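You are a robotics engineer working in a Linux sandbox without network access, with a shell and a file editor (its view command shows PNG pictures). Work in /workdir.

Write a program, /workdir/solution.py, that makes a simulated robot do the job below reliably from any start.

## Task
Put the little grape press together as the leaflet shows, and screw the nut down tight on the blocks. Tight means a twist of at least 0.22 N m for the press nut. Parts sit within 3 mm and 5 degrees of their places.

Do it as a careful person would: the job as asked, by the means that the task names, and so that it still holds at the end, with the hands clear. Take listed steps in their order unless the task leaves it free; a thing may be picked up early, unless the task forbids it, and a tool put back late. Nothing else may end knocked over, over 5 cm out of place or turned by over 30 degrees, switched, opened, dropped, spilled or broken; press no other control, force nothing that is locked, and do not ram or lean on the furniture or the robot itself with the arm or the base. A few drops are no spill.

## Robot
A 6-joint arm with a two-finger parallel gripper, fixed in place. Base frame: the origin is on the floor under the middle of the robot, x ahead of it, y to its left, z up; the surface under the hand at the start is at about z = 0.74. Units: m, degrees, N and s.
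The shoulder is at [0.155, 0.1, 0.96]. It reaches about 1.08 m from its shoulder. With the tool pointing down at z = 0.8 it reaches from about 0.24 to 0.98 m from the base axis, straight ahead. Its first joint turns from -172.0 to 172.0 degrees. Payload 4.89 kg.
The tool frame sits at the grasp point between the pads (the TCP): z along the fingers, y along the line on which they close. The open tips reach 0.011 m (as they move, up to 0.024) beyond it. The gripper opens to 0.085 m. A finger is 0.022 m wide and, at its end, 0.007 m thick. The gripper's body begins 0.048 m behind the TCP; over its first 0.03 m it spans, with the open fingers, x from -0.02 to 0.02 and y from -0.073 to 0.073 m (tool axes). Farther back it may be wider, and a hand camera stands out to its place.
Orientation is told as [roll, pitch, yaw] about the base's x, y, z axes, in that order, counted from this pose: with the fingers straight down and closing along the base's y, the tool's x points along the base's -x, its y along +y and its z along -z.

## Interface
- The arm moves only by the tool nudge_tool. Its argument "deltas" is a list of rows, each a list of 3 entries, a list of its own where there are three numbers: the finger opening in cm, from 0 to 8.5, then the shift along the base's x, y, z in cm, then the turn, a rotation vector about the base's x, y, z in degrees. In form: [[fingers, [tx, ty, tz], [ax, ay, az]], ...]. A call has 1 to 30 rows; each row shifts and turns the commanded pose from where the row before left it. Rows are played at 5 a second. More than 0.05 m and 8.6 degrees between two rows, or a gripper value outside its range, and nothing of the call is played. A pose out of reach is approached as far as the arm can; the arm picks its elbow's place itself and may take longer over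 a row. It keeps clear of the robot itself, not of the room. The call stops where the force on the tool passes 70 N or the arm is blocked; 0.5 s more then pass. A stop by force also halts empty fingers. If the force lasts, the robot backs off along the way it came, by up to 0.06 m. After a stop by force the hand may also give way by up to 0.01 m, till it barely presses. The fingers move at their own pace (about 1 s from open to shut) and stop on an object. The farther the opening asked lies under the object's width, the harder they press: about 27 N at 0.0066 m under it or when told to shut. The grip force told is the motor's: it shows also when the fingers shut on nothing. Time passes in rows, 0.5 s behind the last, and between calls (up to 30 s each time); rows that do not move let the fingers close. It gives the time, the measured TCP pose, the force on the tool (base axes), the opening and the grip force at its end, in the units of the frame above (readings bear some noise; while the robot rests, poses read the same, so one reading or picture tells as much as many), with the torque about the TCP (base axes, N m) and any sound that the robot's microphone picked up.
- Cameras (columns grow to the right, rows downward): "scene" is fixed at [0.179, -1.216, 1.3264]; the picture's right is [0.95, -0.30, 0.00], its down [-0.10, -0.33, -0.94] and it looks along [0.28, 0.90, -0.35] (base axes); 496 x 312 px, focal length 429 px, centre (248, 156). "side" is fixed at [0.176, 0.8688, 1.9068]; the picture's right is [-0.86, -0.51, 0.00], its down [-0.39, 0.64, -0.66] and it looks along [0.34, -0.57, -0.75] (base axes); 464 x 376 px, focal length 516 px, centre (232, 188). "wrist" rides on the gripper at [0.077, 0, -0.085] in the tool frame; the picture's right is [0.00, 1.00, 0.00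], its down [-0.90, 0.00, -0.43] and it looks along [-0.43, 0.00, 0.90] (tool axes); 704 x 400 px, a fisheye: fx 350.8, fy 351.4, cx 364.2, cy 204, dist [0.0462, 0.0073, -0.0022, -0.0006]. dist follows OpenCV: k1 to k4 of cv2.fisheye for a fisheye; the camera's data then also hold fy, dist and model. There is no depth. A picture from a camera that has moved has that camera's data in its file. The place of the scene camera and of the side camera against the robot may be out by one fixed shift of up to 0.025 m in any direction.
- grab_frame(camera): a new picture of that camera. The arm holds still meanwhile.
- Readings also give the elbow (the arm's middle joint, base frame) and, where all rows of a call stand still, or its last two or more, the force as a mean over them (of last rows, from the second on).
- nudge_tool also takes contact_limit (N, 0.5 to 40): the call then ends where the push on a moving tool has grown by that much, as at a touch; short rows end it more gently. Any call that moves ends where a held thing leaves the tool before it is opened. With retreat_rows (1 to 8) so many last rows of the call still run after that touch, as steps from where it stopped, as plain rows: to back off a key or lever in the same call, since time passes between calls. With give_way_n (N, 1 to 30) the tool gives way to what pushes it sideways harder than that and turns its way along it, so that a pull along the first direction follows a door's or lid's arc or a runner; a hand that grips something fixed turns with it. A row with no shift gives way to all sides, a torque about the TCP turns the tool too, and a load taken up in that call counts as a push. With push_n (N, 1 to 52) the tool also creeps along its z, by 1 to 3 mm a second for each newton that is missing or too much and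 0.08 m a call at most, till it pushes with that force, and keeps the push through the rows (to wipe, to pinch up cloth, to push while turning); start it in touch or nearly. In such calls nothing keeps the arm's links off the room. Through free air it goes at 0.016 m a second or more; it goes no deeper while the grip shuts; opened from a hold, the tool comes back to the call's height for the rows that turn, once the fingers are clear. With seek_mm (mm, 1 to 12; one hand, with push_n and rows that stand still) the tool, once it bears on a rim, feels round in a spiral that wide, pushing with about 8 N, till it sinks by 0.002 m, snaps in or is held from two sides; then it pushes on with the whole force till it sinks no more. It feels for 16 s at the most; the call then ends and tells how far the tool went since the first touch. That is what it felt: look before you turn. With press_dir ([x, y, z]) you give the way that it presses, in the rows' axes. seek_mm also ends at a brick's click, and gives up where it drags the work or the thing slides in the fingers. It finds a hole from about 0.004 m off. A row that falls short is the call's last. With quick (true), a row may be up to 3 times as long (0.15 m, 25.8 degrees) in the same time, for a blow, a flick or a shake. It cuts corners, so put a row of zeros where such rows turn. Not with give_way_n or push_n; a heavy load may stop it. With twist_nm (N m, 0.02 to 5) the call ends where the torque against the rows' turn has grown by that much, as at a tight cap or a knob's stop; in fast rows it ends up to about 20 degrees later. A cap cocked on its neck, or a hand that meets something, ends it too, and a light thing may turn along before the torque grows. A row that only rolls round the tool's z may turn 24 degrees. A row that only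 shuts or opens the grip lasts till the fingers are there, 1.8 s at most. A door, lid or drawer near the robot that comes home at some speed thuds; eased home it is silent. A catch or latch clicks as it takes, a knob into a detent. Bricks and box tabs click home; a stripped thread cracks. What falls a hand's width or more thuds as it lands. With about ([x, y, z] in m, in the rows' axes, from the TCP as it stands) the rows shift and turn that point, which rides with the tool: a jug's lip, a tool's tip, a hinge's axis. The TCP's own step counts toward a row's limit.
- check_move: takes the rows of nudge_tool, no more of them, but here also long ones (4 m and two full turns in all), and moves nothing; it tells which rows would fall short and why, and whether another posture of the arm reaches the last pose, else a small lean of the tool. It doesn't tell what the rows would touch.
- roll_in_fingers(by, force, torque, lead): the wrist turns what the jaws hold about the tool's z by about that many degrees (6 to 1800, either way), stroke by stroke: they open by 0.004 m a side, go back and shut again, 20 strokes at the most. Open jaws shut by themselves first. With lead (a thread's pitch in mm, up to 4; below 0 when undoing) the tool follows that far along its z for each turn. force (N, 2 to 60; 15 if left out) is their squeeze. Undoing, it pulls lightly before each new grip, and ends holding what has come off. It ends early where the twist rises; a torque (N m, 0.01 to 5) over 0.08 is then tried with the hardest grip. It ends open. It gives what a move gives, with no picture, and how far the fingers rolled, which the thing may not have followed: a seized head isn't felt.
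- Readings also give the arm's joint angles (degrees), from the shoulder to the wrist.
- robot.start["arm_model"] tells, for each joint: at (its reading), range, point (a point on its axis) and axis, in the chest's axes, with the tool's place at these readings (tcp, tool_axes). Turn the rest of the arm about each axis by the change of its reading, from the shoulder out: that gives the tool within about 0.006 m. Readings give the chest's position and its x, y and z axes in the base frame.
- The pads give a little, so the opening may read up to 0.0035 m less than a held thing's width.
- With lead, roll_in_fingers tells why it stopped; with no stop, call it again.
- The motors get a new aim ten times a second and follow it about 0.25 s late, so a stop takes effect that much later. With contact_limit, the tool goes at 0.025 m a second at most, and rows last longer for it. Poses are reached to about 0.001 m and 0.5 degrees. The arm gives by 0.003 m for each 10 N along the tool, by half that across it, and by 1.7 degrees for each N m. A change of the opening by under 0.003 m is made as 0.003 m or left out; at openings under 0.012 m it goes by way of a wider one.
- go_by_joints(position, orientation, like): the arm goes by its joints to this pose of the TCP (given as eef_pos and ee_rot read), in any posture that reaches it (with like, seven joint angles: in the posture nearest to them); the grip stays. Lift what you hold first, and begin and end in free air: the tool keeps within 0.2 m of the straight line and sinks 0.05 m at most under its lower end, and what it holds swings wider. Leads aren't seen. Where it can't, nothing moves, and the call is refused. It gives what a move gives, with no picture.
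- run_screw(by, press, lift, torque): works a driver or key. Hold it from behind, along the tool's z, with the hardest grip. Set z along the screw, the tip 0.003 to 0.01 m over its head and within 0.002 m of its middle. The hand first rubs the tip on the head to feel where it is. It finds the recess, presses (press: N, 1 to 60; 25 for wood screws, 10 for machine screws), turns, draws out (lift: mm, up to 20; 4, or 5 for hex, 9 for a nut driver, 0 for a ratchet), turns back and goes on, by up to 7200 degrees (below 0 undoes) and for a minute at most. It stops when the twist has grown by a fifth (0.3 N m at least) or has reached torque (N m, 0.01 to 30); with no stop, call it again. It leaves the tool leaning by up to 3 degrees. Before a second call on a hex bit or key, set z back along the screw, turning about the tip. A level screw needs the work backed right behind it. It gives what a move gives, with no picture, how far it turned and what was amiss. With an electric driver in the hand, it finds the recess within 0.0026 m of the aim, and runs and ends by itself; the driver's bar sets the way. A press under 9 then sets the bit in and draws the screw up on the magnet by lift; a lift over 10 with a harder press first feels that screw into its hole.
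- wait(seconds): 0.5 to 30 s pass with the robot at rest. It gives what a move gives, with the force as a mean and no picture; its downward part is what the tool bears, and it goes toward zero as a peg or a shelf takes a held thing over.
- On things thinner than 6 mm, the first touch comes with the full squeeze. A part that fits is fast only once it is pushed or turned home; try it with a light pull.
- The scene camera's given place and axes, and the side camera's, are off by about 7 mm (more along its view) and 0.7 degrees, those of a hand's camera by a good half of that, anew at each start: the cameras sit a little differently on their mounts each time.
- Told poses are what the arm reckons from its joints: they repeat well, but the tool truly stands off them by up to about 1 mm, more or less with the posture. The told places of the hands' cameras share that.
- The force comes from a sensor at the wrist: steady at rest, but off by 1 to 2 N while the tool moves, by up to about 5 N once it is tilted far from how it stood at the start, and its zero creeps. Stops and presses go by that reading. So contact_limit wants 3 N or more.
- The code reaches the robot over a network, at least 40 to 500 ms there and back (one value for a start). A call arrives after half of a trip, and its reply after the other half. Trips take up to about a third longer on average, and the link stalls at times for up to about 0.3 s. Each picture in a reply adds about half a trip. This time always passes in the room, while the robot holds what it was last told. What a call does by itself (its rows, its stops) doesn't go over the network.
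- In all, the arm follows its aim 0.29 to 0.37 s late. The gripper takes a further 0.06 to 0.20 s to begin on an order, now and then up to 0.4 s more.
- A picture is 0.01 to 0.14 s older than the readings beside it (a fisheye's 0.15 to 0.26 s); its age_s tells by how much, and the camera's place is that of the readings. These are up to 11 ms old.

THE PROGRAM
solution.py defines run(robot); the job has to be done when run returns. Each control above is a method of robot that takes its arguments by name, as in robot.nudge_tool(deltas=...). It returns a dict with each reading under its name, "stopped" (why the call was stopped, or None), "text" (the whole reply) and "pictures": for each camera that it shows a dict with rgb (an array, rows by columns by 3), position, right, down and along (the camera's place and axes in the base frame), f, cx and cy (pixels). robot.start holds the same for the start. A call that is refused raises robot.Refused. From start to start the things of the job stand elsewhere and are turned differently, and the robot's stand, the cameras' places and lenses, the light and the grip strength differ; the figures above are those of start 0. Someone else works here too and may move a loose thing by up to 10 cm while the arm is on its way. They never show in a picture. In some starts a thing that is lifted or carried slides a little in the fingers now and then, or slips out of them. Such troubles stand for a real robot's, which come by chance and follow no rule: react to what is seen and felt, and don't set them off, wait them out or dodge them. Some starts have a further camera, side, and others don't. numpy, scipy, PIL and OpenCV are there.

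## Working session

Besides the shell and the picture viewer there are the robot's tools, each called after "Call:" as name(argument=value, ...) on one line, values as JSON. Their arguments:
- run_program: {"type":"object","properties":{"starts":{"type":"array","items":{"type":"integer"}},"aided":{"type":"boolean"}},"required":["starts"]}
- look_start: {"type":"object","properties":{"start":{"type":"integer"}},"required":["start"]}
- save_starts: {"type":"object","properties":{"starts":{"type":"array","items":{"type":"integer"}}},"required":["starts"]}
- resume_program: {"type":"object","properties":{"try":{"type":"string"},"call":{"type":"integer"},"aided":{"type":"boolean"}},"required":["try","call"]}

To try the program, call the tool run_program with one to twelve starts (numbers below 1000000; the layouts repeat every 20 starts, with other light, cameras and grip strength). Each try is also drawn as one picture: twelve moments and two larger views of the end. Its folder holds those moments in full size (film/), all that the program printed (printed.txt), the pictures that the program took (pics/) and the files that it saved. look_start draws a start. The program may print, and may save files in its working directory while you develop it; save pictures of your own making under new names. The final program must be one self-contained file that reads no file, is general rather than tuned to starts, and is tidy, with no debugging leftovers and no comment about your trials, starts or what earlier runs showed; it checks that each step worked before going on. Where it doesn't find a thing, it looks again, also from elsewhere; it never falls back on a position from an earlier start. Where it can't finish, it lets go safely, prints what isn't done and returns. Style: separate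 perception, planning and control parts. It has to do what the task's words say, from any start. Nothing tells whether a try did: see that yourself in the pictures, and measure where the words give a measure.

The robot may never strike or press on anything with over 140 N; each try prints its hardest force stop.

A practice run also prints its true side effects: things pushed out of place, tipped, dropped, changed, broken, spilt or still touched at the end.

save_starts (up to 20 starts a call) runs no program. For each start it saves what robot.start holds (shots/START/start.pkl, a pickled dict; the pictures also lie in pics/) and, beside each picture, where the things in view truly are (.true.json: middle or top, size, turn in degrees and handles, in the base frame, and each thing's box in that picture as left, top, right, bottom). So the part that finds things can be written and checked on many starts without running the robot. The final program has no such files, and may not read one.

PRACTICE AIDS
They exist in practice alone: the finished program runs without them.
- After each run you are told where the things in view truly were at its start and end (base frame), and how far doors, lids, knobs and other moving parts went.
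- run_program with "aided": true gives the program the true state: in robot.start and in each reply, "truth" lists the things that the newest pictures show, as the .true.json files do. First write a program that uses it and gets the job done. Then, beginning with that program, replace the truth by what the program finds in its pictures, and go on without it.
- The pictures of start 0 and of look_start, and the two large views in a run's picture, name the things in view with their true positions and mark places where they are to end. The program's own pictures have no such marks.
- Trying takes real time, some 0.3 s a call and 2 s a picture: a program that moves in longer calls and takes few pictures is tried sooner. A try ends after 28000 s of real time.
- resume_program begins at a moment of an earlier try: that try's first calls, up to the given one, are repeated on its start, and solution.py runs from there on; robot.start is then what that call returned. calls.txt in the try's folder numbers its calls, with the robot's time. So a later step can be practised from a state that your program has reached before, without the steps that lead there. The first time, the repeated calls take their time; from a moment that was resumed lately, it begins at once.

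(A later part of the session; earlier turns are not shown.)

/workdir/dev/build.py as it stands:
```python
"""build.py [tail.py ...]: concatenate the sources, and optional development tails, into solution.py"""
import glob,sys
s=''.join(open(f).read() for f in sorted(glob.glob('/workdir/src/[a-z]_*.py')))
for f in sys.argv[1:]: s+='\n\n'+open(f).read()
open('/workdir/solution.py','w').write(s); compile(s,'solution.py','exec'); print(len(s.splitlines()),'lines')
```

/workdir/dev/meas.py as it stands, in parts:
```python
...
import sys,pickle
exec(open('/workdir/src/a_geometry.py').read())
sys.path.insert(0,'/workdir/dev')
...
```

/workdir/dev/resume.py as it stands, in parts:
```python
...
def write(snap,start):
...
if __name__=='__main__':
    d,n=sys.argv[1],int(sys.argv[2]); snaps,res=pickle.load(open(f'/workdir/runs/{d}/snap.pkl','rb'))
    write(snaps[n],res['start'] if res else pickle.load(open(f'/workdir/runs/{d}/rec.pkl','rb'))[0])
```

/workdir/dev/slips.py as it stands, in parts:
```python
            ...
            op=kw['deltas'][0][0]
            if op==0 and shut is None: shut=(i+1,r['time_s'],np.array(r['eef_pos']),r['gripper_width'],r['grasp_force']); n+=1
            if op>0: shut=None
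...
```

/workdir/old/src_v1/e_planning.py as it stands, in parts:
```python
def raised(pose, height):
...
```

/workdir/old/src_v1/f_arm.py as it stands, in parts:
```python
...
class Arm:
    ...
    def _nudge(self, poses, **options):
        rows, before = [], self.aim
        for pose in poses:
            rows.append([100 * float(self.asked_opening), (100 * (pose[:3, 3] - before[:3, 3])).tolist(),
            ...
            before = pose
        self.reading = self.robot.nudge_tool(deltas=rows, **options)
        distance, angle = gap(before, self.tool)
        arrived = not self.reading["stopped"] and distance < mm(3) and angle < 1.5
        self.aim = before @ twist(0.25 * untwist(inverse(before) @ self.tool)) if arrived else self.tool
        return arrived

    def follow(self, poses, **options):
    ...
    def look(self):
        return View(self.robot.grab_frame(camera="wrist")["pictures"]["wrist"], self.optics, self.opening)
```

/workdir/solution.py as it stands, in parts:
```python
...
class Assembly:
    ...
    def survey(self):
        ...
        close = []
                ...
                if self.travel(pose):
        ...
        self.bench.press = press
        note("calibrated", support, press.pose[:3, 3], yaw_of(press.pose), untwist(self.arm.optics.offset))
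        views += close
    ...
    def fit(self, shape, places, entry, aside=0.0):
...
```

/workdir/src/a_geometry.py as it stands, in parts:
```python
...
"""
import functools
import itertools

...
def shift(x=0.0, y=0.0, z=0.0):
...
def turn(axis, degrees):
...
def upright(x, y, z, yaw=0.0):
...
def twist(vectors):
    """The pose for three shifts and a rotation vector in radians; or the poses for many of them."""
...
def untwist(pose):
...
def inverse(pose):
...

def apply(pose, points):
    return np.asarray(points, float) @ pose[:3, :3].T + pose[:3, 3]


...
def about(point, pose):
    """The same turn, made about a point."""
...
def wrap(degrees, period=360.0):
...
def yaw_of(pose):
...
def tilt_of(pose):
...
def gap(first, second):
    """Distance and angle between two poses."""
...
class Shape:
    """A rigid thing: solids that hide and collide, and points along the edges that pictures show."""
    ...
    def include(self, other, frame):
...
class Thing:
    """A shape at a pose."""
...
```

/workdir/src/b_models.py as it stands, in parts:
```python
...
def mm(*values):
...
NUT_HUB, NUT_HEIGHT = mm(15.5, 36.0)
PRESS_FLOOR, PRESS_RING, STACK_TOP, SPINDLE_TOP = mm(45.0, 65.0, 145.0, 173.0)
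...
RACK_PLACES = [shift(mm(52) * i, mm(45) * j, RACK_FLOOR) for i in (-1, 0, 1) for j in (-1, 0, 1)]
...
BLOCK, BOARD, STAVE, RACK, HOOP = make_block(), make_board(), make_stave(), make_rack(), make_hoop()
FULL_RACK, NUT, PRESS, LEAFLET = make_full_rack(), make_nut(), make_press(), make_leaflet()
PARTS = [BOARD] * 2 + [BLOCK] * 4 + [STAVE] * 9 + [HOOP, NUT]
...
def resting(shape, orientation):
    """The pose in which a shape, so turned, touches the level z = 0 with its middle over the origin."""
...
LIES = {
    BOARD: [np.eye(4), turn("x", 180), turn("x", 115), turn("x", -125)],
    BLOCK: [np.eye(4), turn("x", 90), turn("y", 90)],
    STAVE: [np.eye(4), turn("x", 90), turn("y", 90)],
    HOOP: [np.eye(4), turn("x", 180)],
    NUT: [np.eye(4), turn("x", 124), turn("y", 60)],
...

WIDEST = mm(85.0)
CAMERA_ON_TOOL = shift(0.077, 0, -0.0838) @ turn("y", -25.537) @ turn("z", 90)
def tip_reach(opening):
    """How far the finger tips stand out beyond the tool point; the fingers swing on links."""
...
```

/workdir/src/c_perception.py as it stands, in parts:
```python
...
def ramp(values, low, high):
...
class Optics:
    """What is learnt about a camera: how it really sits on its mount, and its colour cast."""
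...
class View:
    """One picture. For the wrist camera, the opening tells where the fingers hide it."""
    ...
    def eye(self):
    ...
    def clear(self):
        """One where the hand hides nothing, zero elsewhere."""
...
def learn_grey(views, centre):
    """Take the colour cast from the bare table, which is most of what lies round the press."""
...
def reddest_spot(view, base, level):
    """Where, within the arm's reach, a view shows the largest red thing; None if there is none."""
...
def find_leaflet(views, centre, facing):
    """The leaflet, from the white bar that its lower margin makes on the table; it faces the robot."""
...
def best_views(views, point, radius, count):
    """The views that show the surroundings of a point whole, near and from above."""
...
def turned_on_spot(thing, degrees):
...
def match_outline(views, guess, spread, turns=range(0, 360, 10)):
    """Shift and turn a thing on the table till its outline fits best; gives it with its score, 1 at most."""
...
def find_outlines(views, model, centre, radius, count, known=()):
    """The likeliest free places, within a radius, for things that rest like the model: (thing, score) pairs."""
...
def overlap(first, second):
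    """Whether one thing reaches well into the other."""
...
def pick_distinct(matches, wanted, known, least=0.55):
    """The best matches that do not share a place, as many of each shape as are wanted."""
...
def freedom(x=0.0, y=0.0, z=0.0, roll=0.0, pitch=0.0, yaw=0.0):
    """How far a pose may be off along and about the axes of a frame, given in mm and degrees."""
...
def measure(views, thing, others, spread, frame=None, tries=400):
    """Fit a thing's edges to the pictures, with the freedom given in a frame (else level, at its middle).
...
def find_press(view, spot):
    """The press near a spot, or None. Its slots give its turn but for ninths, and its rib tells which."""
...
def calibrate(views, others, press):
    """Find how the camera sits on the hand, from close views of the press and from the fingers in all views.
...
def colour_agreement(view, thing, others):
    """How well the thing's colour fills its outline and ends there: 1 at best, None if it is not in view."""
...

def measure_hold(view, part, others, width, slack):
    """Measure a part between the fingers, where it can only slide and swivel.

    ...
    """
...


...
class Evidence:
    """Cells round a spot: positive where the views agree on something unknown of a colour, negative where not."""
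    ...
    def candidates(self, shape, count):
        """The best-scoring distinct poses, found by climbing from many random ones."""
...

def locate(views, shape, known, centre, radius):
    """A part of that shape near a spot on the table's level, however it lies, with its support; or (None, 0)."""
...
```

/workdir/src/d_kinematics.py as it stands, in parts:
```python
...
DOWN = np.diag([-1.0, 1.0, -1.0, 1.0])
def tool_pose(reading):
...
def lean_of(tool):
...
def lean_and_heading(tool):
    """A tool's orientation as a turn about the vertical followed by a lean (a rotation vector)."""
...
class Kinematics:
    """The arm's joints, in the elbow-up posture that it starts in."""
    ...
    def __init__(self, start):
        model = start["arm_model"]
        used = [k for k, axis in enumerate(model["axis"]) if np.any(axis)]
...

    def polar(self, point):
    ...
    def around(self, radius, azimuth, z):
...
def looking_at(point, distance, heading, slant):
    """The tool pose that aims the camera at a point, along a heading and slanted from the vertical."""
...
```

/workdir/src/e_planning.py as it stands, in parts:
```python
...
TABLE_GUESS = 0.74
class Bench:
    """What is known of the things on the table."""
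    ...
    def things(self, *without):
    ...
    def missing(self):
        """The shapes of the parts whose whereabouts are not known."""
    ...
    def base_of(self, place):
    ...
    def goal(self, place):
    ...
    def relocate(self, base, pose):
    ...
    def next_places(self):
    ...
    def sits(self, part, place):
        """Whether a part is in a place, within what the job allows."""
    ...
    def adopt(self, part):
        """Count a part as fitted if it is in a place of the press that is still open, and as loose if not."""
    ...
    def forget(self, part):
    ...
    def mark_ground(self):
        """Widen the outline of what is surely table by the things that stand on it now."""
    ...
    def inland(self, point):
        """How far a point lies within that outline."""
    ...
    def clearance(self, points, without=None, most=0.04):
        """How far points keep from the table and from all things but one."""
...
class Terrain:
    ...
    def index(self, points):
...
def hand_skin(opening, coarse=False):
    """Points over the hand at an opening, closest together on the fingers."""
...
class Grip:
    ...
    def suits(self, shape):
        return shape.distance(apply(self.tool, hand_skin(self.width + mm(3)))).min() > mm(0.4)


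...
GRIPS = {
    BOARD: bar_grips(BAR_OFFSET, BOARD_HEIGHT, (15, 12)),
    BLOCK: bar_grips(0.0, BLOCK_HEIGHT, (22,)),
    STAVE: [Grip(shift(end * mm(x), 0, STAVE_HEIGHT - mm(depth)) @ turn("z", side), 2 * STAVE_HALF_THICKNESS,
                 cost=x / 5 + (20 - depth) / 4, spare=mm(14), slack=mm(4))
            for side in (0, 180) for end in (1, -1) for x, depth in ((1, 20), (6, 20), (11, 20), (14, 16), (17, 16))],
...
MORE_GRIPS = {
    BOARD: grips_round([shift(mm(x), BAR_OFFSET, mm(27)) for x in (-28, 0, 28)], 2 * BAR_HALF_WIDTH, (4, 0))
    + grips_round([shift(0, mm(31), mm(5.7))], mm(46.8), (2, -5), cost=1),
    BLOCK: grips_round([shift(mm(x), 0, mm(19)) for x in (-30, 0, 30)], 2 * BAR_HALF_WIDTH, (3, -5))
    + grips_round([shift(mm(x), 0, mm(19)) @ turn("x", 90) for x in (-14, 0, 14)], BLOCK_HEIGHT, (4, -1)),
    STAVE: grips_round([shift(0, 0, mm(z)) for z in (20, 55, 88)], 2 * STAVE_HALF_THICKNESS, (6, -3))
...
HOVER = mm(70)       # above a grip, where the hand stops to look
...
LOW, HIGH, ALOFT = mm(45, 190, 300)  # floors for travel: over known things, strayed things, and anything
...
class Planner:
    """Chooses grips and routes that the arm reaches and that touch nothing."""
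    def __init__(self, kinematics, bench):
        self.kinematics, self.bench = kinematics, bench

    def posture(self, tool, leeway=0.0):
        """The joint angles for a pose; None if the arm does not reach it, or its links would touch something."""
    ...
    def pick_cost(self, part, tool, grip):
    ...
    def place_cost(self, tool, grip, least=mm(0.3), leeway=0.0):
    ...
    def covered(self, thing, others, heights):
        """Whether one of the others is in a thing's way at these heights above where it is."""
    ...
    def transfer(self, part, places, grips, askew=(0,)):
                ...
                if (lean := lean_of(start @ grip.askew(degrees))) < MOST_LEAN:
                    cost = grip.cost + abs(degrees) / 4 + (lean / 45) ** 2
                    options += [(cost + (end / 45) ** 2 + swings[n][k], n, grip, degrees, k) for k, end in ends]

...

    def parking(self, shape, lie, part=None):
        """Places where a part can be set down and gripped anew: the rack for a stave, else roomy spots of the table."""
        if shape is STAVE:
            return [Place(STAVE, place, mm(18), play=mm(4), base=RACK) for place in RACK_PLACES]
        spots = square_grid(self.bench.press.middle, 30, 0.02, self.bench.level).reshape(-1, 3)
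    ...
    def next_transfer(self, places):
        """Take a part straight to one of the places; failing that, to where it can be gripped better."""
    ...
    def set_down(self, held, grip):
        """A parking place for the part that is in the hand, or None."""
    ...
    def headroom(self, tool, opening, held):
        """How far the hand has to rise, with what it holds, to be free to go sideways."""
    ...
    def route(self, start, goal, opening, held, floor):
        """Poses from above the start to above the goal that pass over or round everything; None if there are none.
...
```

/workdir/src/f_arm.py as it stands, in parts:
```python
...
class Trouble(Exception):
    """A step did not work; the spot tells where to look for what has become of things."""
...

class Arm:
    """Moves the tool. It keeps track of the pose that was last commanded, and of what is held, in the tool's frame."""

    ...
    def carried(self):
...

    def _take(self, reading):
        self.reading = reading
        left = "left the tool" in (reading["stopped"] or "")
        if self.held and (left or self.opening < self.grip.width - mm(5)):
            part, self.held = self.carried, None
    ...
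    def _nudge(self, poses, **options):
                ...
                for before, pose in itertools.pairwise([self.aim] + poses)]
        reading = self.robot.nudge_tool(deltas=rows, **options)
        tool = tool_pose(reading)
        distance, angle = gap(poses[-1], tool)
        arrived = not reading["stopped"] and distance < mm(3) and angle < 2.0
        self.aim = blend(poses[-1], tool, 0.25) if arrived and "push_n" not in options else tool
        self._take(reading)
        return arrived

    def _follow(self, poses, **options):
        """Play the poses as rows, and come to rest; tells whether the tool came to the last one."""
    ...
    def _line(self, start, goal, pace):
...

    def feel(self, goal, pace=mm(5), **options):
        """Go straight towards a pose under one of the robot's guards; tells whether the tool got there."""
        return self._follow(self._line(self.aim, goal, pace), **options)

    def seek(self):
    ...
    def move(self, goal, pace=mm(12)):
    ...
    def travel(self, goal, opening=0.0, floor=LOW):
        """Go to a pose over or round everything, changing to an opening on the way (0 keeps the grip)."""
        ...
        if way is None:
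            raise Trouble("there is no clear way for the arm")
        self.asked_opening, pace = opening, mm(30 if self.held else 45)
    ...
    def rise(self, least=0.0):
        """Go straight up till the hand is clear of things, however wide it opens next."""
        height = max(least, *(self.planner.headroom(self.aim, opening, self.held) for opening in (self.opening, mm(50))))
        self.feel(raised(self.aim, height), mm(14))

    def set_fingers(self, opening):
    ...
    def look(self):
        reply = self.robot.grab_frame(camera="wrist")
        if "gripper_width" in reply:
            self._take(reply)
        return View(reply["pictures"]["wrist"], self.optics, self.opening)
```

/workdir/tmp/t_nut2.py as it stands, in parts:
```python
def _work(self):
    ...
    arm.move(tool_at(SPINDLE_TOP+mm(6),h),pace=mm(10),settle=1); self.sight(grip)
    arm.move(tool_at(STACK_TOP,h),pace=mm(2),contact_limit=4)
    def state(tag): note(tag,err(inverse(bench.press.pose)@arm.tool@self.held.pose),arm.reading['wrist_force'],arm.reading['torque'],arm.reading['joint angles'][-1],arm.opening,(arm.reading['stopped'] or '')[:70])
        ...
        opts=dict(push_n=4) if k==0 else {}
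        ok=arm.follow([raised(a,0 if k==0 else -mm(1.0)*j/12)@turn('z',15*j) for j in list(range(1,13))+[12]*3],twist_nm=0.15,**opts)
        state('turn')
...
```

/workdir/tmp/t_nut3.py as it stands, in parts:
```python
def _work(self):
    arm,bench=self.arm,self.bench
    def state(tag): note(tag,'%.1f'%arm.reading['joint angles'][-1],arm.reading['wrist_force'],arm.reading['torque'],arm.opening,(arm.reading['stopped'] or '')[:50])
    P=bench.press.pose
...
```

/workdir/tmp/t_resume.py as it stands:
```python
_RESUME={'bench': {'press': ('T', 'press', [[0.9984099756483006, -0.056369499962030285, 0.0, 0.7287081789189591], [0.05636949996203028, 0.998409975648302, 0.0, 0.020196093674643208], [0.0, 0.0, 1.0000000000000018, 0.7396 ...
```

```bash
cd /workdir && python3 - <<'E'
def edit(p,*pairs):
    s=open(p).read()
    for a,b in pairs:
        assert s.count(a)==1,(p,a,s.count(a))
        s=s.replace(a,b)
    open(p,'w').write(s)
edit('src/a_geometry.py',('import functools\n','import collections\nimport contextlib\nimport functools\n'),
('def apply(pose, points):','''def blend(first, second, fraction):
    return first @ twist(fraction * untwist(inverse(first) @ second))


def apply(pose, points):'''))
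edit('src/b_models.py',('WIDEST = mm(85.0)','''# The ways in which a part is set down to be gripped anew. A block on its side comes upright by way of its end.
STANDS = {shape: [np.eye(4)] for shape in LIES} | {BLOCK: [np.eye(4), turn("y", 90)]}

WIDEST = mm(85.0)'''))
edit('src/e_planning.py',('        if shape is STAVE:\n','        if shape is STAVE and tilt_of(lie) == 0:\n'),
('''        self.kinematics, self.bench = kinematics, bench
''','''        self.kinematics, self.bench = kinematics, bench
        self.setbacks = collections.Counter()
'''),
('cost = grip.cost + abs(degrees) / 4 + (lean / 45) ** 2','cost = grip.cost + 2 * self.setbacks[grip] + abs(degrees) / 4 + (lean / 45) ** 2'))
edit('src/f_arm.py',('''class Arm:
''','''class NoWay(Trouble):
    """The arm has no clear way to a pose."""


class Arm:
'''),
('raise Trouble("there is no clear way for the arm")','raise NoWay("there is no clear way for the arm")'),
('''    def feel(self, goal, pace=mm(5), **options):
        """Go straight towards a pose under one of the robot's guards; tells whether the tool got there."""
        return self._follow(self._line(self.aim, goal, pace), **options)
''','''    def feel(self, *goals, pace=mm(5), **options):
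        """Go straight from pose to pose under one of the robot's guards; tells whether the tool got there."""
        legs = itertools.pairwise((self.aim, *goals))
        return self._follow([pose for start, goal in legs for pose in self._line(start, goal, pace)], **options)
'''),
('''        height = max(least, *(self.planner.headroom(self.aim, opening, self.held) for opening in (self.opening, mm(50))))
        self.feel(raised(self.aim, height), mm(14))
''','''        heights = [self.planner.headroom(self.aim, opening, self.held) for opening in (self.opening, mm(45), WIDEST)]
        self.feel(raised(self.aim, max(least, *heights)), pace=mm(14))
'''),
('''        reply = self.robot.grab_frame(camera="wrist")
        if "gripper_width" in reply:
            self._take(reply)
        return View(reply["pictures"]["wrist"], self.optics, self.opening)
''','''        return View(self.robot.grab_frame(camera="wrist")["pictures"]["wrist"], self.optics, self.opening)
'''),
('''    def _take(self, reading):
        self.reading = reading
        left = "left the tool" in (reading["stopped"] or "")
''','''    def _check_hold(self):
        left = "left the tool" in (self.reading["stopped"] or "")
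'''),
('''        reading = self.robot.nudge_tool(deltas=rows, **options)
        tool = tool_pose(reading)
        distance, angle = gap(poses[-1], tool)
        arrived = not reading["stopped"] and distance < mm(3) and angle < 2.0
        self.aim = blend(poses[-1], tool, 0.25) if arrived and "push_n" not in options else tool
        self._take(reading)
''','''        self.reading = self.robot.nudge_tool(deltas=rows, **options)
        distance, angle = gap(poses[-1], self.tool)
        arrived = not self.reading["stopped"] and distance < mm(3) and angle < 2.0
        self.aim = blend(poses[-1], self.tool, 0.25) if arrived and "push_n" not in options else self.tool
        self._check_hold()
'''))
edit('src/c_perception.py',
('def measure_hold(view','''def confidence(views, thing, others, support):
    """How sure it is that the thing is there: the support of its edges, lessened where its colour is not seen."""
    agreements = [colour_agreement(view, thing, others) for view in views]
    agreements = [agreement for agreement in agreements if agreement is not None]
    note("      confidence", thing.shape.name, support, np.array(agreements))
    return support * float(ramp(np.mean(agreements or [0.0]), 0.2, 0.55))


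def recognise(views, part, others, slack):
    """Measure a part that should be within about so many mm of where it is thought to be; with the confidence."""
    tilt = 0.0 if np.abs(part.pose[2, :3]).max() > 1 - 1e-6 else 1.5
    yaw = 0.0 if part.shape is HOOP and not tilt else 1.3 * slack
    seen, support = measure(views, part, others, freedom(slack, slack, 1.0 + tilt, tilt, tilt, yaw))
    return seen, confidence(views, seen, others, support)


def refind(views, base, riders, others):
    """The pose of the press or the rack, which may have been moved with the parts on it; None if it is not seen."""
    shape = Shape(base.shape.name)
    for thing in [base] + riders:
        shape.include(thing.shape, inverse(base.pose) @ thing.pose)
    whole = Thing(shape, base.pose)
    seen, support = measure(views, whole, others, freedom(2, 2, 0.5, yaw=2))
    if support < 0.55:
        guess = match_outline(views, whole, mm(120), range(-48, 49, 6))[0]
        guesses = (Thing(shape, turned_on_spot(guess, angle)) for angle in range(-80, 81, 10))
        seen, support = max((measure(views, guess, others, freedom(3, 3, 0.5, yaw=4)) for guess in guesses),
                            key=lambda fit: fit[1])
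    note("    refind", shape.name, support, err(inverse(base.pose) @ seen.pose))
    return seen.pose if support > 0.5 else None


def measure_nut(view, nut, press, others):
    """The nut on the spindle, with its support. If it is not as expected, its handle is sought all round."""
    best = (None, 0.0)
    for angle in (0, 30, -30, 60, -60, 90):
        guess = Thing(NUT, upright(*press.pose[:2, 3], nut.pose[2, 3], yaw_of(nut.pose) + angle))
        best = max(best, measure([view], guess, others, freedom(0.7, 0.7, 1.5, yaw=9)), key=lambda fit: fit[1])
        if best[1] > 0.7:
            break
    return best


def measure_hold(view'''),
(open('src/c_perception.py').read()[open('src/c_perception.py').read().index('def locate(views'):],
'''def locate(views, shape, known, centre, radius, guesses):
    """A part of that shape near a spot on the table's level, however it lies, with the confidence; or (None, 0)."""
    fits = [measure(views, guess, known, freedom(2, 2, 3, 4, 4, 3), tries=640)
            for guess in Evidence(views, shape.colour, known, centre, radius).candidates(shape, 8)]
    fits += [measure(views, guess, known, freedom(4, 1, 1, 1, 1, 1)) for guess in guesses]
    fits = [fit for fit in fits if fit[1] > 0.3 and not any(overlap(fit[0], other) for other in known)]
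    fits = [(thing, confidence(views, thing, known, support)) for thing, support in fits]
    return max(fits, key=lambda fit: fit[1], default=(None, 0.0))
'''))
E
cat > src/g_task.py <<'E'


class Lookout:
    """Takes the camera round, and keeps what is known of the bench up to date."""

    NEAR = 0.18  # how far from a spot things are sought when looking round it

    def __init__(self, arm, bench):
        self.arm, self.bench, self.kinematics = arm, bench, arm.kinematics

    def _views(self, poses, floor, most=None):
        views = []
        for pose in poses:
            if len(views) != most and self.arm.planner.posture(pose) is not None:
                with contextlib.suppress(NoWay):
                    self.arm.travel(pose, WIDEST, floor)
                    views.append(self.arm.look())
        return views

    def _sweep(self, wider=0):
        """Views from high above, over the table on both sides of the press."""
        middle = self.kinematics.polar(self.bench.press.middle)[1]
        stops = [(0.48, middle + side) for side in range(-48 - wider, 41 + wider, 22)]
        stops += [(0.72, middle + side) for side in range(38 + wider, -51 - wider, -17)]
        return self._views((upright(*self.kinematics.around(radius, azimuth, self.bench.level + 0.41), azimuth)
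                            @ turn("y", 10) @ DOWN for radius, azimuth in stops), ALOFT)

    def _circle(self, spot, floor):
        """Close views of a spot, from as many sides as the arm reaches."""
        azimuth = self.kinematics.polar(spot)[1]
        sides = ((0, 0), (0, 45), (-80, 25), (80, 25), (150, 25), (45, 45), (0, 25), (-45, 45))
        poses = (looking_at(spot, 0.32, azimuth + heading, slant) for heading, slant in sides)
        return self._views((pose for pose in poses if self.bench.clearance(apply(pose, hand_skin(WIDEST, True))) > 0.025),
                           floor, 5)

    def _find_press(self):
        """Look where the fixed cameras show something red; failing that, all round."""
        base, level, pictures = self.kinematics.base, TABLE_GUESS + 0.05, self.arm.robot.start["pictures"]
        spots = [reddest_spot(View(pictures[name], Optics()), base, level) for name in pictures if name != "wrist"]
        for spot in spots + [self.kinematics.around(0.65, azimuth, level) for azimuth in (0, 45, 90, -45, -90)]:
            for distance in (0.48, 0.52):
                if spot is not None:
                    spot, azimuth = np.array([*spot[:2], TABLE_GUESS]), self.kinematics.polar(spot)[1]
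                    for view in self._views((looking_at(spot, distance, azimuth, slant) for slant in (10, 20, 32)), ALOFT, 1):
                        learn_grey([view], spot)
                        if press := find_press(view, spot):
                            return press
                        spot = reddest_spot(view, base, level)
        raise Trouble("the press is not to be seen")

    def _list_parts(self, views):
        """Add the missing things that the views show standing as they were laid out."""
        bench = self.bench

        def seek(wanted):
            known = bench.things()
            matches = [match for shape in dict.fromkeys(wanted) for match in find_outlines(
                views, Thing(shape, shift(0, 0, bench.level)), bench.press.middle, 0.72, 2 * len(wanted) + 3, known)]
            return pick_distinct(matches, wanted, known)

        for rack in seek([FULL_RACK]) if bench.rack is None else ():
            rack = measure(best_views(views, rack.middle, 0.1, 3), rack, [], freedom(4, 4, 0.5, yaw=4))[0]
            bench.rack = Thing(RACK, rack.pose)
            bench.loose += [Thing(STAVE, rack.pose @ place) for place in RACK_PLACES]
        for shapes in ((HOOP,), (NUT,), (BLOCK, BOARD)):
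            bench.loose += seek([shape for shape in bench.missing() if shape in shapes])

    def survey(self):
        """Find the press, learn how the camera sits on the hand, and find everything else."""
        bench = self.bench
        bench.press = self._find_press()
        centre = bench.press.pose[:3, 3]
        views = self._sweep()
        learn_grey(views, centre)
        bench.leaflet = find_leaflet(views, centre, self.kinematics.polar(centre)[1])
        close = self._circle(centre + (0, 0, PRESS_RING), HIGH)
        press, support = calibrate(close, views, bench.press) if len(close) > 2 else (None, 0.0)
        note("calibrated", len(close), support, press.pose[:3, 3], yaw_of(press.pose), untwist(self.arm.optics.offset))
        if support < 0.65:
            bench.press, self.arm.optics.offset = None, np.eye(4)
            raise Trouble("the press could not be measured")
        bench.press = press
        self._list_parts(views + close)
        bench.mark_ground()
        note("surveyed", bench.leaflet is not None, [shape.name for shape in bench.missing()])
        if bench.missing():
            self.search()

    def _guesses(self, shape, spot):
        """The places near a spot into which a part of that shape may have fallen."""
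        bench = self.bench
        guesses = [bench.goal(place) for place in bench.next_places() if place.shape is shape]
        if shape is STAVE and bench.rack:
            guesses += [Thing(STAVE, bench.rack.pose @ row @ shift(mm(x))) for row in RACK_PLACES[3:6] for x in range(-78, 79, 13)]
        return [guess for guess in guesses if np.linalg.norm((guess.middle - spot)[:2]) < self.NEAR
                and not any(overlap(guess, part) for part in bench.loose)]

    def _locate_missing(self, views, spot):
        for shape in dict.fromkeys(self.bench.missing()):
            while shape in self.bench.missing():
                part, sure = locate(views, shape, self.bench.things(), spot, self.NEAR, self._guesses(shape, spot))
                note("    locate", shape.name, sure, part and err(part.pose))
                if sure < 0.45:
                    break
                self.bench.adopt(part)

    def look_round(self, spot):
        """Look at a spot from several sides, find what is missing there, and check on what should be there."""
        bench, spot = self.bench, np.array([*spot[:2], self.bench.level])
        tall = any(base and base.distance([spot + (0, 0, mm(30))])[0] < mm(40) for base in (bench.press, bench.rack))
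        views = self._circle(spot + (0, 0, PRESS_RING if tall else mm(20)), HIGH)
        if len(views) < 2:
            return
        near = [thing for thing in bench.things(bench.leaflet) if np.linalg.norm((thing.middle - spot)[:2]) < self.NEAR]
        for base in (thing for thing in near if thing in (bench.press, bench.rack)):
            riders = bench.riders(base)
            if (pose := refind(views, base, riders, bench.things(base, *riders))) is not None:
                bench.relocate(base, pose)
        self._locate_missing(views, spot)
        doubted = False
        for part in (thing for thing in near if thing.shape in PARTS):
            others = bench.things(part)
            if best_views(views, part.middle, 0.03, 1) and not self.arm.planner.covered(part, others, mm(10, 25)):
                seen, sure = recognise(views, part, others, 2.0)
                note("    check", part.shape.name, sure, err(inverse(part.pose) @ seen.pose))
                if sure > 0.5:
                    part.pose = seen.pose
                    bench.adopt(part)
                elif sure < 0.35:
                    bench.forget(part)
                    doubted = True
        if doubted:
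            self._locate_missing(views, spot)

    def search(self):
        """Look over the whole table for the missing parts, and closely wherever one might be."""
        bench = self.bench
        views = self._sweep(wider=20)
        self._list_parts(views)
        matches = [match for shape in dict.fromkeys(bench.missing()) for lie in LIES[shape] for match in find_outlines(
            views, Thing(shape, raised(resting(shape, lie), bench.level)), bench.press.middle, 0.72, 3, bench.things())]
        spots = [thing.middle for thing, score in sorted(matches, key=lambda match: -match[1])
                 if score > 0.4 and bench.inland(thing.middle) > -0.2][:4]
        visited = []
        for spot in spots + [base.middle for base in (bench.press, bench.rack) if base]:
            if bench.missing() and all(np.linalg.norm((spot - other)[:2]) > 0.08 for other in visited):
                self.look_round(spot)
                visited.append(spot)


class Fitter:
    """Picks parts up and puts them in their places."""

    def __init__(self, arm, bench):
        self.arm, self.bench, self.planner = arm, bench, arm.planner

    def _confirm(self, part, slack):
        seen, sure = recognise([self.arm.look()], part, self.bench.things(part), slack)
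        note("  confirm", part.shape.name, sure, err(inverse(part.pose) @ seen.pose))
        if sure < 0.45:
            self.bench.forget(part)
            raise Trouble(f"the {part.shape.name} is not where it was", part.middle)
        part.pose = seen.pose

    def pick(self, part, same, grip, askew):
        """Take a part up; gives False if it turns out to stand so that another grip has to be chosen."""
        arm, name, reach = self.arm, part.shape.name, grip.askew(askew)
        part.pose = part.pose @ same
        arm.travel(raised(part.pose @ reach, HOVER), grip.approach)
        self._confirm(part, 3.0)
        tool = part.pose @ reach
        if self.planner.pick_cost(part, tool, grip) == np.inf:
            return False
        arm.feel(raised(tool, HOVER - mm(10)), tool, contact_limit=8)
        if gap(tool, arm.tool)[0] > mm(3):
            raise Trouble(f"the fingers met something on their way to the {name}", part.middle)
        self._confirm(part, 1.5)
        tips = shift(0, 0, tip_reach(grip.width))
        offset = untwist(inverse(arm.tool @ tips) @ part.pose @ reach @ tips)
        if np.abs(offset[:3]).max() > mm(4.5):
            raise Trouble(f"the {name} is not between the fingers", part.middle)
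        arm.set_fingers(0.0)
        note("  shut", arm.opening, arm.reading["grasp_force"], err(twist(offset)))
        if not -mm(4) < arm.opening - grip.width < mm(2.5):
            arm.set_fingers(grip.approach)
            raise Trouble(f"the fingers did not close on the {name} as they should", part.middle)
        self.bench.forget(part)
        arm.grip = grip
        arm.held = Thing(part.shape, tips @ twist(offset * (1, 0, 1, 0, 1, 0)) @ inverse(grip.tool @ tips))
        if not arm.feel(raised(arm.aim, mm(25)), contact_limit=15):
            self.let_go()
            raise Trouble(f"the {name} is caught", part.middle)
        return True

    def _sight(self, place, slack):
        """Measure the held part and the base of its place in one picture; gives the part."""
        arm, bench, view = self.arm, self.bench, self.arm.look()
        part, support = measure_hold(view, Thing(place.shape, view.tool @ arm.held.pose), bench.things(), arm.grip.width, slack)
        note("  hold", support, err(inverse(view.tool @ shift(0, 0, tip_reach(arm.grip.width))) @ part.pose @ arm.grip.tool @ shift(0, 0, tip_reach(arm.grip.width))))
        if support < 0.3:
            arm.set_fingers(0.0)
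            raise Trouble(f"the {place.shape.name} cannot be made out between the fingers", part.middle)
        arm.held = Thing(place.shape, inverse(view.tool) @ part.pose)
        if base := bench.base_of(place):
            seen, support = measure([view], base, bench.things(base) + [part], freedom(1, 1, 0.7, yaw=0.7))
            note("    base", support, err(inverse(base.pose) @ seen.pose), "off", err(inverse(seen.pose @ place.pose) @ part.pose))
            if support < 0.45:
                raise Trouble(f"the {base.shape.name} is not where it was", base.middle)
            bench.relocate(base, seen.pose)
        return part

    def put(self, place):
        """Line the held part up by sight, lower it till it bears, and let go once it is seen to sit."""
        arm, bench, name = self.arm, self.bench, place.shape.name
        steady, fresh = freedom(0.3, 0, 0.3, pitch=0.2), freedom(1.0, 0, 1.2, pitch=0.8)

        def tool_at(height, aside=0.0):
            return raised(bench.goal(place).pose @ shift(0, aside), height) @ inverse(arm.held.pose)

        above, close = place.entry + mm(25), place.entry + mm(5)
        arm.travel(tool_at(above, place.aside))
        self._sight(place, fresh)
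        if self.planner.place_cost(tool_at(0.0), arm.grip, least=-mm(1), leeway=4.0) == np.inf:
            raise Trouble(f"the {name} has slid in the fingers and needs a new grip", arm.carried.middle)
        arm.feel(tool_at(above, place.aside), tool_at(close), contact_limit=8)
        for _ in range(3):
            self._sight(place, steady)
            arm.feel(tool_at(close - mm(1)), tool_at(-place.play - mm(3)), pace=mm(2.5), contact_limit=5)
            note("  touch", err(inverse(bench.goal(place).pose) @ arm.carried.pose), arm.reading["wrist_force"])
            if place.base and arm.carried.middle[2] > bench.goal(place).middle[2] + place.play:
                arm.seek()
                note("  seek", err(inverse(bench.goal(place).pose) @ arm.carried.pose), arm.reading["stopped"])
            if bench.sits(self._sight(place, steady), place):
                return self._leave(bench.goal(place))
            arm.feel(raised(arm.aim, tool_at(close)[2, 3] - arm.aim[2, 3]), tool_at(close), contact_limit=15)
        raise Trouble(f"the {name} does not go into its place", arm.carried.middle)

    def let_go(self):
        self.arm.held = None
        self.arm.set_fingers(self.arm.grip.release)

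    def _leave(self, part):
        """Let go of a part that sits, and see from above that it stays."""
        self.let_go()
        self.bench.adopt(part)
        self.arm.rise(mm(40))
        seen, sure = recognise([self.arm.look()], part, self.bench.things(part), 1.5)
        note("  left", sure, err(inverse(part.pose) @ seen.pose))
        if sure < 0.45 or np.linalg.norm(seen.middle - part.middle) > (mm(7) if part.shape is NUT else mm(3)):
            raise Trouble(f"the {part.shape.name} may not have stayed in its place", part.middle)

    def set_aside(self):
        """Put the held part down somewhere safe; if no place will do, lower it where it is till it bears."""
        arm = self.arm
        arm.rise()
        try:
            if place := self.planner.set_down(arm.held, arm.grip):
                self.put(place)
        finally:
            if arm.held:
                arm.feel(raised(arm.aim, self.bench.level - arm.carried.middle[2]), contact_limit=5)
                self.let_go()


class NutDriver:
    """Screws the nut down in strokes of half a turn, clockwise from above, and tightens it by feel."""

    PITCH = mm(1.75)
    TIGHT, SNUG = 0.48, 0.12  # N m; tight is twice what the job asks, to allow for the sensor and for settling
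    SPAN = mm(40)             # the opening at which the fingers straddle the hub and push the handle
    LAG = 50.0                # how far the handle then trails the fingers
    MOST_STROKES = 26

    def __init__(self, arm, bench):
        self.arm, self.bench = arm, bench

    def _tool(self, nut, heading, tips, opening):
        return upright(*self.bench.press.pose[:2, 3], nut.pose[2, 3] + tips + tip_reach(opening), heading) @ DOWN

    def _start(self, nut, lead):
        """The heading, that far ahead of the handle, from which the wrist has room for a stroke."""
        middle = self.arm.kinematics.polar(nut.middle)[1] + 30
        return middle + wrap(yaw_of(nut.pose) - lead - middle, 180)

    def _measure(self, nut):
        """Hover over the nut and see how it stands; gives how far it still is above the blocks."""
        arm, bench = self.arm, self.bench
        arm.move(self._tool(nut, self._start(nut, 20), NUT_HEIGHT + mm(10), self.SPAN))
        view = arm.look()
        press, support = measure([view], bench.press, bench.things(bench.press), freedom(0.7, 0.7, 0.1))
        if support > 0.5:
            bench.relocate(bench.press, press.pose)
        seen, sure = measure_nut(view, nut, bench.press, bench.things(nut))
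        note("  nut", support, sure, err(inverse(nut.pose) @ seen.pose), (seen.pose[2, 3] - bench.level) * 1e3)
        if sure < 0.5:
            raise Trouble("the nut is not on the spindle as it should be", nut.middle)
        nut.pose = seen.pose
        return nut.pose[2, 3] - bench.level - STACK_TOP

    def _lower(self, nut, lead, tips, opening):
        tool = self._tool(nut, self._start(nut, lead), tips, opening)
        self.arm.feel(raised(tool, NUT_HEIGHT + mm(5) - tips), tool, contact_limit=8)
        if gap(tool, self.arm.tool)[0] > mm(3):
            raise Trouble("the fingers met something on their way to the nut", nut.middle)

    def _heading(self):
        return lean_and_heading(self.arm.tool)[1]

    def _turned(self, degrees):
        return about(self.arm.aim[:3, 3], turn("z", -degrees)) @ self.arm.aim

    def _left(self, nut):
        """How far the stroke can still go."""
        return wrap(self._heading() - self.arm.kinematics.polar(nut.middle)[1]) + 115

    def _account(self, nut, yaw, degrees):
        nut.pose = upright(*nut.pose[:2, 3], nut.pose[2, 3] - self.PITCH * max(degrees, 0) / 360, yaw)

    def _start_thread(self, nut):
        """A stroke with the hub gripped and pressed down lightly, so that the thread takes."""
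        arm = self.arm
        self._lower(nut, 0, mm(13), 2 * NUT_HUB)
        arm.set_fingers(0.0)
        before = self._left(nut)
        arm.feel(self._turned(min(before, 160)), push_n=4)
        note("  thread", arm.opening, arm.reading["wrist_force"], arm.reading["torque"], arm.reading["stopped"])
        self._account(nut, self._heading(), before - self._left(nut))
        arm.set_fingers(self.SPAN)

    def _drive(self, nut, snug):
        """A stroke with the open fingers pushing the handle; gives the twist that is felt at its end."""
        arm = self.arm
        self._lower(nut, 20, mm(15), self.SPAN)
        before, rest = self._left(nut), arm.reading["torque"][2]
        if not snug:
            arm.feel(self._turned(before), twist_nm=self.SNUG)
        twists = [0.0, abs(arm.reading["torque"][2] - rest)]
        while self._left(nut) > 4 and min(twists[-2:]) < self.TIGHT and twists[-1] < 2 * self.TIGHT:
            arm.feel(self._turned(3.0 if twists[-1] > self.SNUG / 2 else 8.0))
            twists.append(abs(arm.reading["torque"][2] - rest))
        note("  drive", before, self._left(nut), np.array(twists), arm.reading["wrist_force"], arm.reading["stopped"])
        self._account(nut, self._heading() + self.LAG, before - self._left(nut) - self.LAG + 20)
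        arm.move(self._turned(-25))
        return twists[-1]

    def screw_down(self):
        arm, nut = self.arm, next(part for part in self.bench.fitted if part.shape is NUT)
        arm.travel(self._tool(nut, self._start(nut, 20), NUT_HEIGHT + mm(20), self.SPAN), self.SPAN)
        felt = 0.0
        for stroke in range(self.MOST_STROKES):
            height = self._measure(nut)
            if felt >= self.TIGHT:
                if height > mm(2.5):
                    raise Trouble("the nut binds before it reaches the blocks", nut.middle)
                return
            if height > mm(8.5) or (height > mm(6) and not stroke):
                self._start_thread(nut)
            else:
                felt = self._drive(nut, felt > self.SNUG)
            arm.move(raised(arm.aim, mm(32)))
        raise Trouble("the nut does not go down", nut.middle)


class Assembly:
    """Works through the leaflet, always from what is known of the bench, and looks again after any trouble."""

    PATIENCE = 14  # rounds in a row without a further part being fitted

    def __init__(self, robot):
        self.bench = Bench()
        self.planner = Planner(Kinematics(robot.start), self.bench)
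        self.arm = Arm(robot, self.planner)
        self.lookout, self.fitter = Lookout(self.arm, self.bench), Fitter(self.arm, self.bench)
        self.driver = NutDriver(self.arm, self.bench)
        self.tight = False

    def _fit_next(self, places):
        shape = places[0].shape
        transfer = self.planner.next_transfer(places)
        if transfer is None:
            spots = [part.middle for part in self.bench.loose if part.shape is shape]
            raise Trouble(f"no {shape.name} can be taken to its place", spots[0] if spots else None)
        note("plan", shape.name, transfer.place.base and transfer.place.base.name, transfer.askew, err(transfer.grip.tips), err(transfer.place.pose))
        self.planner.setbacks[transfer.grip] += 1
        if self.fitter.pick(transfer.part, transfer.same, transfer.grip, transfer.askew):
            self.fitter.put(transfer.place)
            self.planner.setbacks.clear()
            if shape is STAVE and self.bench.next_places()[0].shape is HOOP:
                self.lookout.look_round(self.bench.press.middle)

    def _advance(self):
        if self.bench.press is None:
            self.lookout.survey()
        elif places := self.bench.next_places():
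            self._fit_next(places)
        else:
            self.driver.screw_down()
            self.tight = True
            self.lookout.look_round(self.bench.press.middle)

    def _recover(self, trouble):
        if self.arm.held:
            self.fitter.set_aside()
        self.arm.rise(mm(40))
        if self.bench.press is not None:
            if trouble.spot is not None:
                self.lookout.look_round(trouble.spot)
            if self.bench.missing():
                self.lookout.search()

    @property
    def done(self):
        return self.tight and not self.bench.next_places()

    def work(self):
        trouble, most, rounds = None, 0, 0
        while not self.done and rounds < self.PATIENCE:
            try:
                if trouble:
                    self._recover(trouble)
                trouble = None
                self._advance()
            except Trouble as latest:
                print(f"Trouble: {latest}.")
                note("TROUBLE", latest, latest.spot)
                trouble = latest
            rounds = 0 if len(self.bench.fitted) > most else rounds + 1
            most = max(most, len(self.bench.fitted))

    def finish(self):
        """Leave nothing in the hand, take it clear, and tell how the job stands."""
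        with contextlib.suppress(Trouble):
            if self.arm.held:
                self.fitter.set_aside()
        self.arm.rise(mm(40))
        left = collections.Counter(PARTS) - collections.Counter(part.shape for part in self.bench.fitted)
        undone = [f"{count} x {shape.name} not fitted" for shape, count in left.items()]
        undone += [] if self.tight else ["the nut is not screwed tight"]
        print("Not done: " + "; ".join(undone) + "." if undone else "The press is together and its nut is tight.")


def run(robot):
    assembly = Assembly(robot)
    try:
        assembly.work()
    except robot.Refused as refusal:
        print(f"The robot refused a call: {refusal}")
    finally:
        assembly.finish()
E
cat > dev/t_log.py <<'E'
import pickle, time, traceback
def err(pose):
    v=untwist(pose); return '['+' '.join('%.1f'%x for x in v[:3]*1e3)+' | '+' '.join('%.1f'%x for x in np.degrees(v[3:]))+']'
_LOG=[]; _CALLS=[]; _SNAP=[]; _A=[None]; _RESUME=None
SHAPES={s.name:s for s in (BLOCK,BOARD,STAVE,RACK,HOOP,FULL_RACK,NUT,PRESS,LEAFLET)}
def note(*a):
    f=lambda x: '%.3g'%x if isinstance(x,(float,np.floating)) else str(np.round(x,4 if np.abs(x).max(initial=0)<.02 else 3).tolist()) if isinstance(x,np.ndarray) else str(x)[:90]
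    _LOG.append('%3d '%len(_CALLS)+' '.join(map(f,a)))
def _pack(x):
    if isinstance(x,Thing): return ('T',x.shape.name,x.pose.tolist())
    if isinstance(x,Shape): return ('S',x.name)
    if isinstance(x,list): return [_pack(y) for y in x]
    if isinstance(x,np.ndarray): return ('A',x.tolist())
    return x
def _unpack(x):
    if isinstance(x,list): return [_unpack(y) for y in x]
    if isinstance(x,tuple) and x[0]=='T': return Thing(SHAPES[x[1]],x[2])
    if isinstance(x,tuple) and x[0]=='S': return SHAPES[x[1]]
    if isinstance(x,tuple) and x[0]=='A': return np.array(x[1])
    return x
_ALLGRIPS=[g for d in (GRIPS,MORE_GRIPS) for v in d.values() for g in v]
def snapshot(A):
    return dict(bench={k:_pack(v) for k,v in vars(A.bench).items()},offset=A.arm.optics.offset.tolist(),grey=A.arm.optics.grey.tolist(),asked=float(A.arm.asked_opening),
                held=_pack(A.arm.held),grip=A.arm.grip and _ALLGRIPS.index(A.arm.grip))
def restore(A,s):
    for k,v in s['bench'].items(): setattr(A.bench,k,_unpack(v))
    A.bench.ground=A.bench.ground.astype(np.float32)
    A.arm.optics.offset=np.array(s['offset']); A.arm.optics.grey=np.array(s['grey'],np.float32); A.arm.asked_opening=s['asked']
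    A.arm.held=_unpack(s['held']); A.arm.grip=None if s['grip'] is None else _ALLGRIPS[s['grip']]
class Recorder:
    def __init__(s,r): s._r=r; s.start=r.start; s.Refused=r.Refused
    def __getattr__(s,name):
        def call(**kw):
            _SNAP.append(snapshot(_A[0]))
            rep=getattr(s._r,name)(**kw); keep=dict(rep)
            keep['pictures']={k:dict(p,rgb=cv2.imencode('.png',np.asarray(p['rgb']))[1]) for k,p in (rep.get('pictures') or {}).items()}
            _CALLS.append((name,kw,keep))
            if rep.get('stopped') and not {'contact_limit','twist_nm','seek_mm'}&set(kw) or 'heard' in rep.get('text',''): note('!!',name,(rep.get('stopped') or '')[:60],[l for l in rep['text'].splitlines() if 'heard' in l])
            return rep
        return call
_init=Assembly.__init__
def _new_init(self,robot):
    if _RESUME: robot.start=dict(_RESUME['start'],**{k:v for k,v in robot.start.items() if k!='arm_model'})
    _init(self,robot); _A[0]=self
    if _RESUME: self.arm.kinematics.__init__(_RESUME['start']); restore(self,_RESUME)
Assembly.__init__=_new_init
_run=run
def run(robot):
    t=time.process_time(); rec=Recorder(robot)
    try: _run(rec)
    except Exception: _LOG.append(traceback.format_exc()); print(_LOG[-1][-600:])
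    finally:
        note('cpu',time.process_time()-t); _SNAP.append(snapshot(_A[0]))
        open('log.txt','w').write('\n'.join(_LOG)+'\n'); pickle.dump((rec.start,_CALLS),open('rec.pkl','wb')); pickle.dump((_SNAP,_RESUME),open('snap.pkl','wb'))
E
cat > dev/edit.py <<'E'
def edit(p,*pairs):
    s=open(p).read()
    for a,b in pairs:
        assert s.count(a)==1,(p,a,s.count(a))
        s=s.replace(a,b)
    open(p,'w').write(s)
E
cat >> dev/load.py <<'E'
def err(pose):
    v=untwist(pose); return '['+' '.join('%.1f'%x for x in v[:3]*1e3)+' | '+' '.join('%.1f'%x for x in np.degrees(v[3:]))+']'
def note(*a): pass
E
cat > dev/o_plan.py <<'E'
"""dry run of the planner on recorded survey results"""
exec(open('/workdir/dev/load.py').read())
SH={s.name:s for s in (BLOCK,BOARD,STAVE,RACK,HOOP,FULL_RACK,NUT,PRESS,LEAFLET)}
def bench_of(i):
    off,grey,P,L,F=pickle.load(open(f'/workdir/tmp/det{i}.pkl','rb')); b=Bench(); b.press=Thing(PRESS,P); b.leaflet=Thing(LEAFLET,L)
    for n,p in F:
        if SH[n] is FULL_RACK: b.rack=Thing(RACK,p); b.loose+=[Thing(STAVE,p@q) for q in RACK_PLACES]
        else: b.loose.append(Thing(SH[n],p))
    b.mark_ground(); return b,Planner(Kinematics(pickle.load(open(f'/workdir/shots/{i}/start.pkl','rb'))),b)
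def dry(b,pl,verbose=True,most=30):
    at=pl.kinematics.home; out=[]
    for _ in range(most):
        places=b.next_places()
        if not places: return True
        t0=time.time(); tr=pl.next_transfer(places); t1=time.time()
        if tr is None: print('NO PLAN',places[0].shape.name); return False
        part,same,grip,askew,place=tr; part.pose=part.pose@same; tool=part.pose@grip.askew(askew)
        w1=pl.route(at,raised(tool,HOVER),grip.approach,None,LOW); b.forget(part); held=Thing(part.shape,inverse(grip.tool)); goal=b.goal(place)
        w2=pl.route(raised(tool,.025),raised(goal.pose@shift(0,place.aside),place.entry+.025)@grip.tool,grip.width,held,LOW)
        top=w2 and [round((p@held.pose)[2,3]*1e3-b.level*1e3) for p in w2[::len(w2)//6]]
        if verbose or not w1 or not w2 or place.base is not PRESS or askew: print(' ',part.shape.name,place.base and place.base.name,askew,err(grip.tips),'r%.2f'%pl.kinematics.polar(part.middle)[0],'lean %d %d'%(lean_of(tool),lean_of(goal.pose@grip.tool)),bool(w1),top,'%.1f %.1f'%(t1-t0,time.time()-t1))
        b.adopt(goal); at=goal.pose@grip.tool; at=raised(at,max(.04,pl.headroom(at,WIDEST,None)))
if __name__=='__main__':
    for k,i in enumerate(map(int,sys.argv[1:])): print(i); print(dry(*bench_of(i),k==0))
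E
python3 dev/o_plan.py 4 0 1 5 6 10 12 17 18
```

```text
4
  half board press 0 [-20.0 28.0 24.0 | -23.5 -0.0 178.5] r0.60 lean 15 15 True [45, 47, 48, 77, 82, 104, 168] 1.7 0.2
  half board press 0 [20.0 28.0 24.0 | 0.0 15.0 0.0] r0.80 lean 15 15 True [45, 55, 56, 80, 84, 105] 0.9 0.2
  block press 0 [-20.0 0.0 16.0 | -23.5 -0.0 178.5] r0.74 lean 15 15 True [45, 45, 77, 110, 163, 189] 0.3 0.1
  block press 0 [-20.0 0.0 16.0 | -23.5 -0.0 178.5] r0.72 lean 15 15 True [45, 46, 62, 82, 141, 172, 189] 0.2 0.1
  block press 0 [-20.0 0.0 16.0 | -23.5 -0.0 178.5] r0.67 lean 15 15 True [45, 45, 45, 81, 129, 166, 189] 0.3 0.1
  block press 0 [20.0 0.0 16.0 | 0.0 35.0 0.0] r0.99 lean 35 35 True [45, 45, 45, 45, 45, 115, 189] 0.5 0.2
  stave press 0 [17.0 0.0 84.0 | 0.0 0.0 180.0] r0.64 lean 0 0 True [124, 124, 124, 161, 189, 161] 1.2 0.1
  stave press 0 [-17.0 0.0 84.0 | 0.0 0.0 0.0] r0.69 lean 0 0 True [124, 90, 90, 90, 90, 90, 90] 1.1 0.1
  stave press 0 [14.0 0.0 84.0 | 0.0 0.0 180.0] r0.60 lean 0 0 True [124, 90, 90, 90, 90, 90, 90] 1.1 0.1
  stave press 0 [-17.0 0.0 84.0 | 0.0 0.0 180.0] r0.63 lean 0 0 True [124, 90, 90, 90, 90, 90, 90] 1.2 0.1
  stave press 0 [-1.0 0.0 80.0 | 0.0 0.0 180.0] r0.68 lean 0 0 True [118, 90, 90, 90, 90, 90, 90] 0.3 0.1
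  stave press 0 [1.0 0.0 80.0 | 0.0 0.0 0.0] r0.59 lean 0 0 True [124, 90, 90, 90, 90, 90, 90] 0.3 0.1
  stave press 0 [-6.0 0.0 80.0 | 0.0 0.0 0.0] r0.63 lean 0 0 True [80, 124, 90, 90, 90, 90, 90] 0.6 0.1
  stave press 0 [6.0 0.0 80.0 | 0.0 0.0 0.0] r0.67 lean 0 0 True [45, 45, 45, 45, 45, 71, 81] 0.6 0.1
  stave press 0 [-1.0 0.0 80.0 | 0.0 0.0 180.0] r0.58 lean 0 0 True [45, 45, 45, 45, 49, 77, 81] 0.3 0.1
NO PLAN hoop
False
0
NO PLAN hoop
False
1
NO PLAN hoop
False
5
NO PLAN hoop
False
6
NO PLAN hoop
False
10
NO PLAN hoop
False
12
NO PLAN hoop
False
17
NO PLAN hoop
False
18
NO PLAN hoop
False
```

```bash
cd /workdir && sed -i 's/hand_skin(self.width + mm(3)))).min() > mm(0.4)/hand_skin(self.width + mm(3)))).min() > 0/' src/e_planning.py && python3 dev/o_plan.py 5 0 17 | tail -9 && python3 dev/build.py dev/t_log.py
```

```text
  stave press 0 [6.0 0.0 80.0 | 0.0 0.0 0.0] r0.68 lean 0 0 True [45, 45, 45, 45, 92, 161, 161] 0.6 0.1
  stave press 0 [-1.0 0.0 80.0 | 0.0 0.0 180.0] r0.65 lean 0 0 True [45, 45, 45, 45, 47, 77] 0.2 0.1
  hoop press 0 [60.9 -35.2 17.0 | 0.0 0.0 60.0] r0.96 lean 0 0 True [45, 45, 45, 45, 120, 173, 170] 3.9 0.2
  nut press 0 [0.0 0.0 13.0 | 0.0 0.0 0.0] r0.80 lean 0 0 True [45, 45, 45, 50, 130, 172] 0.1 0.1
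True
0
True
17
True
2162 lines
```

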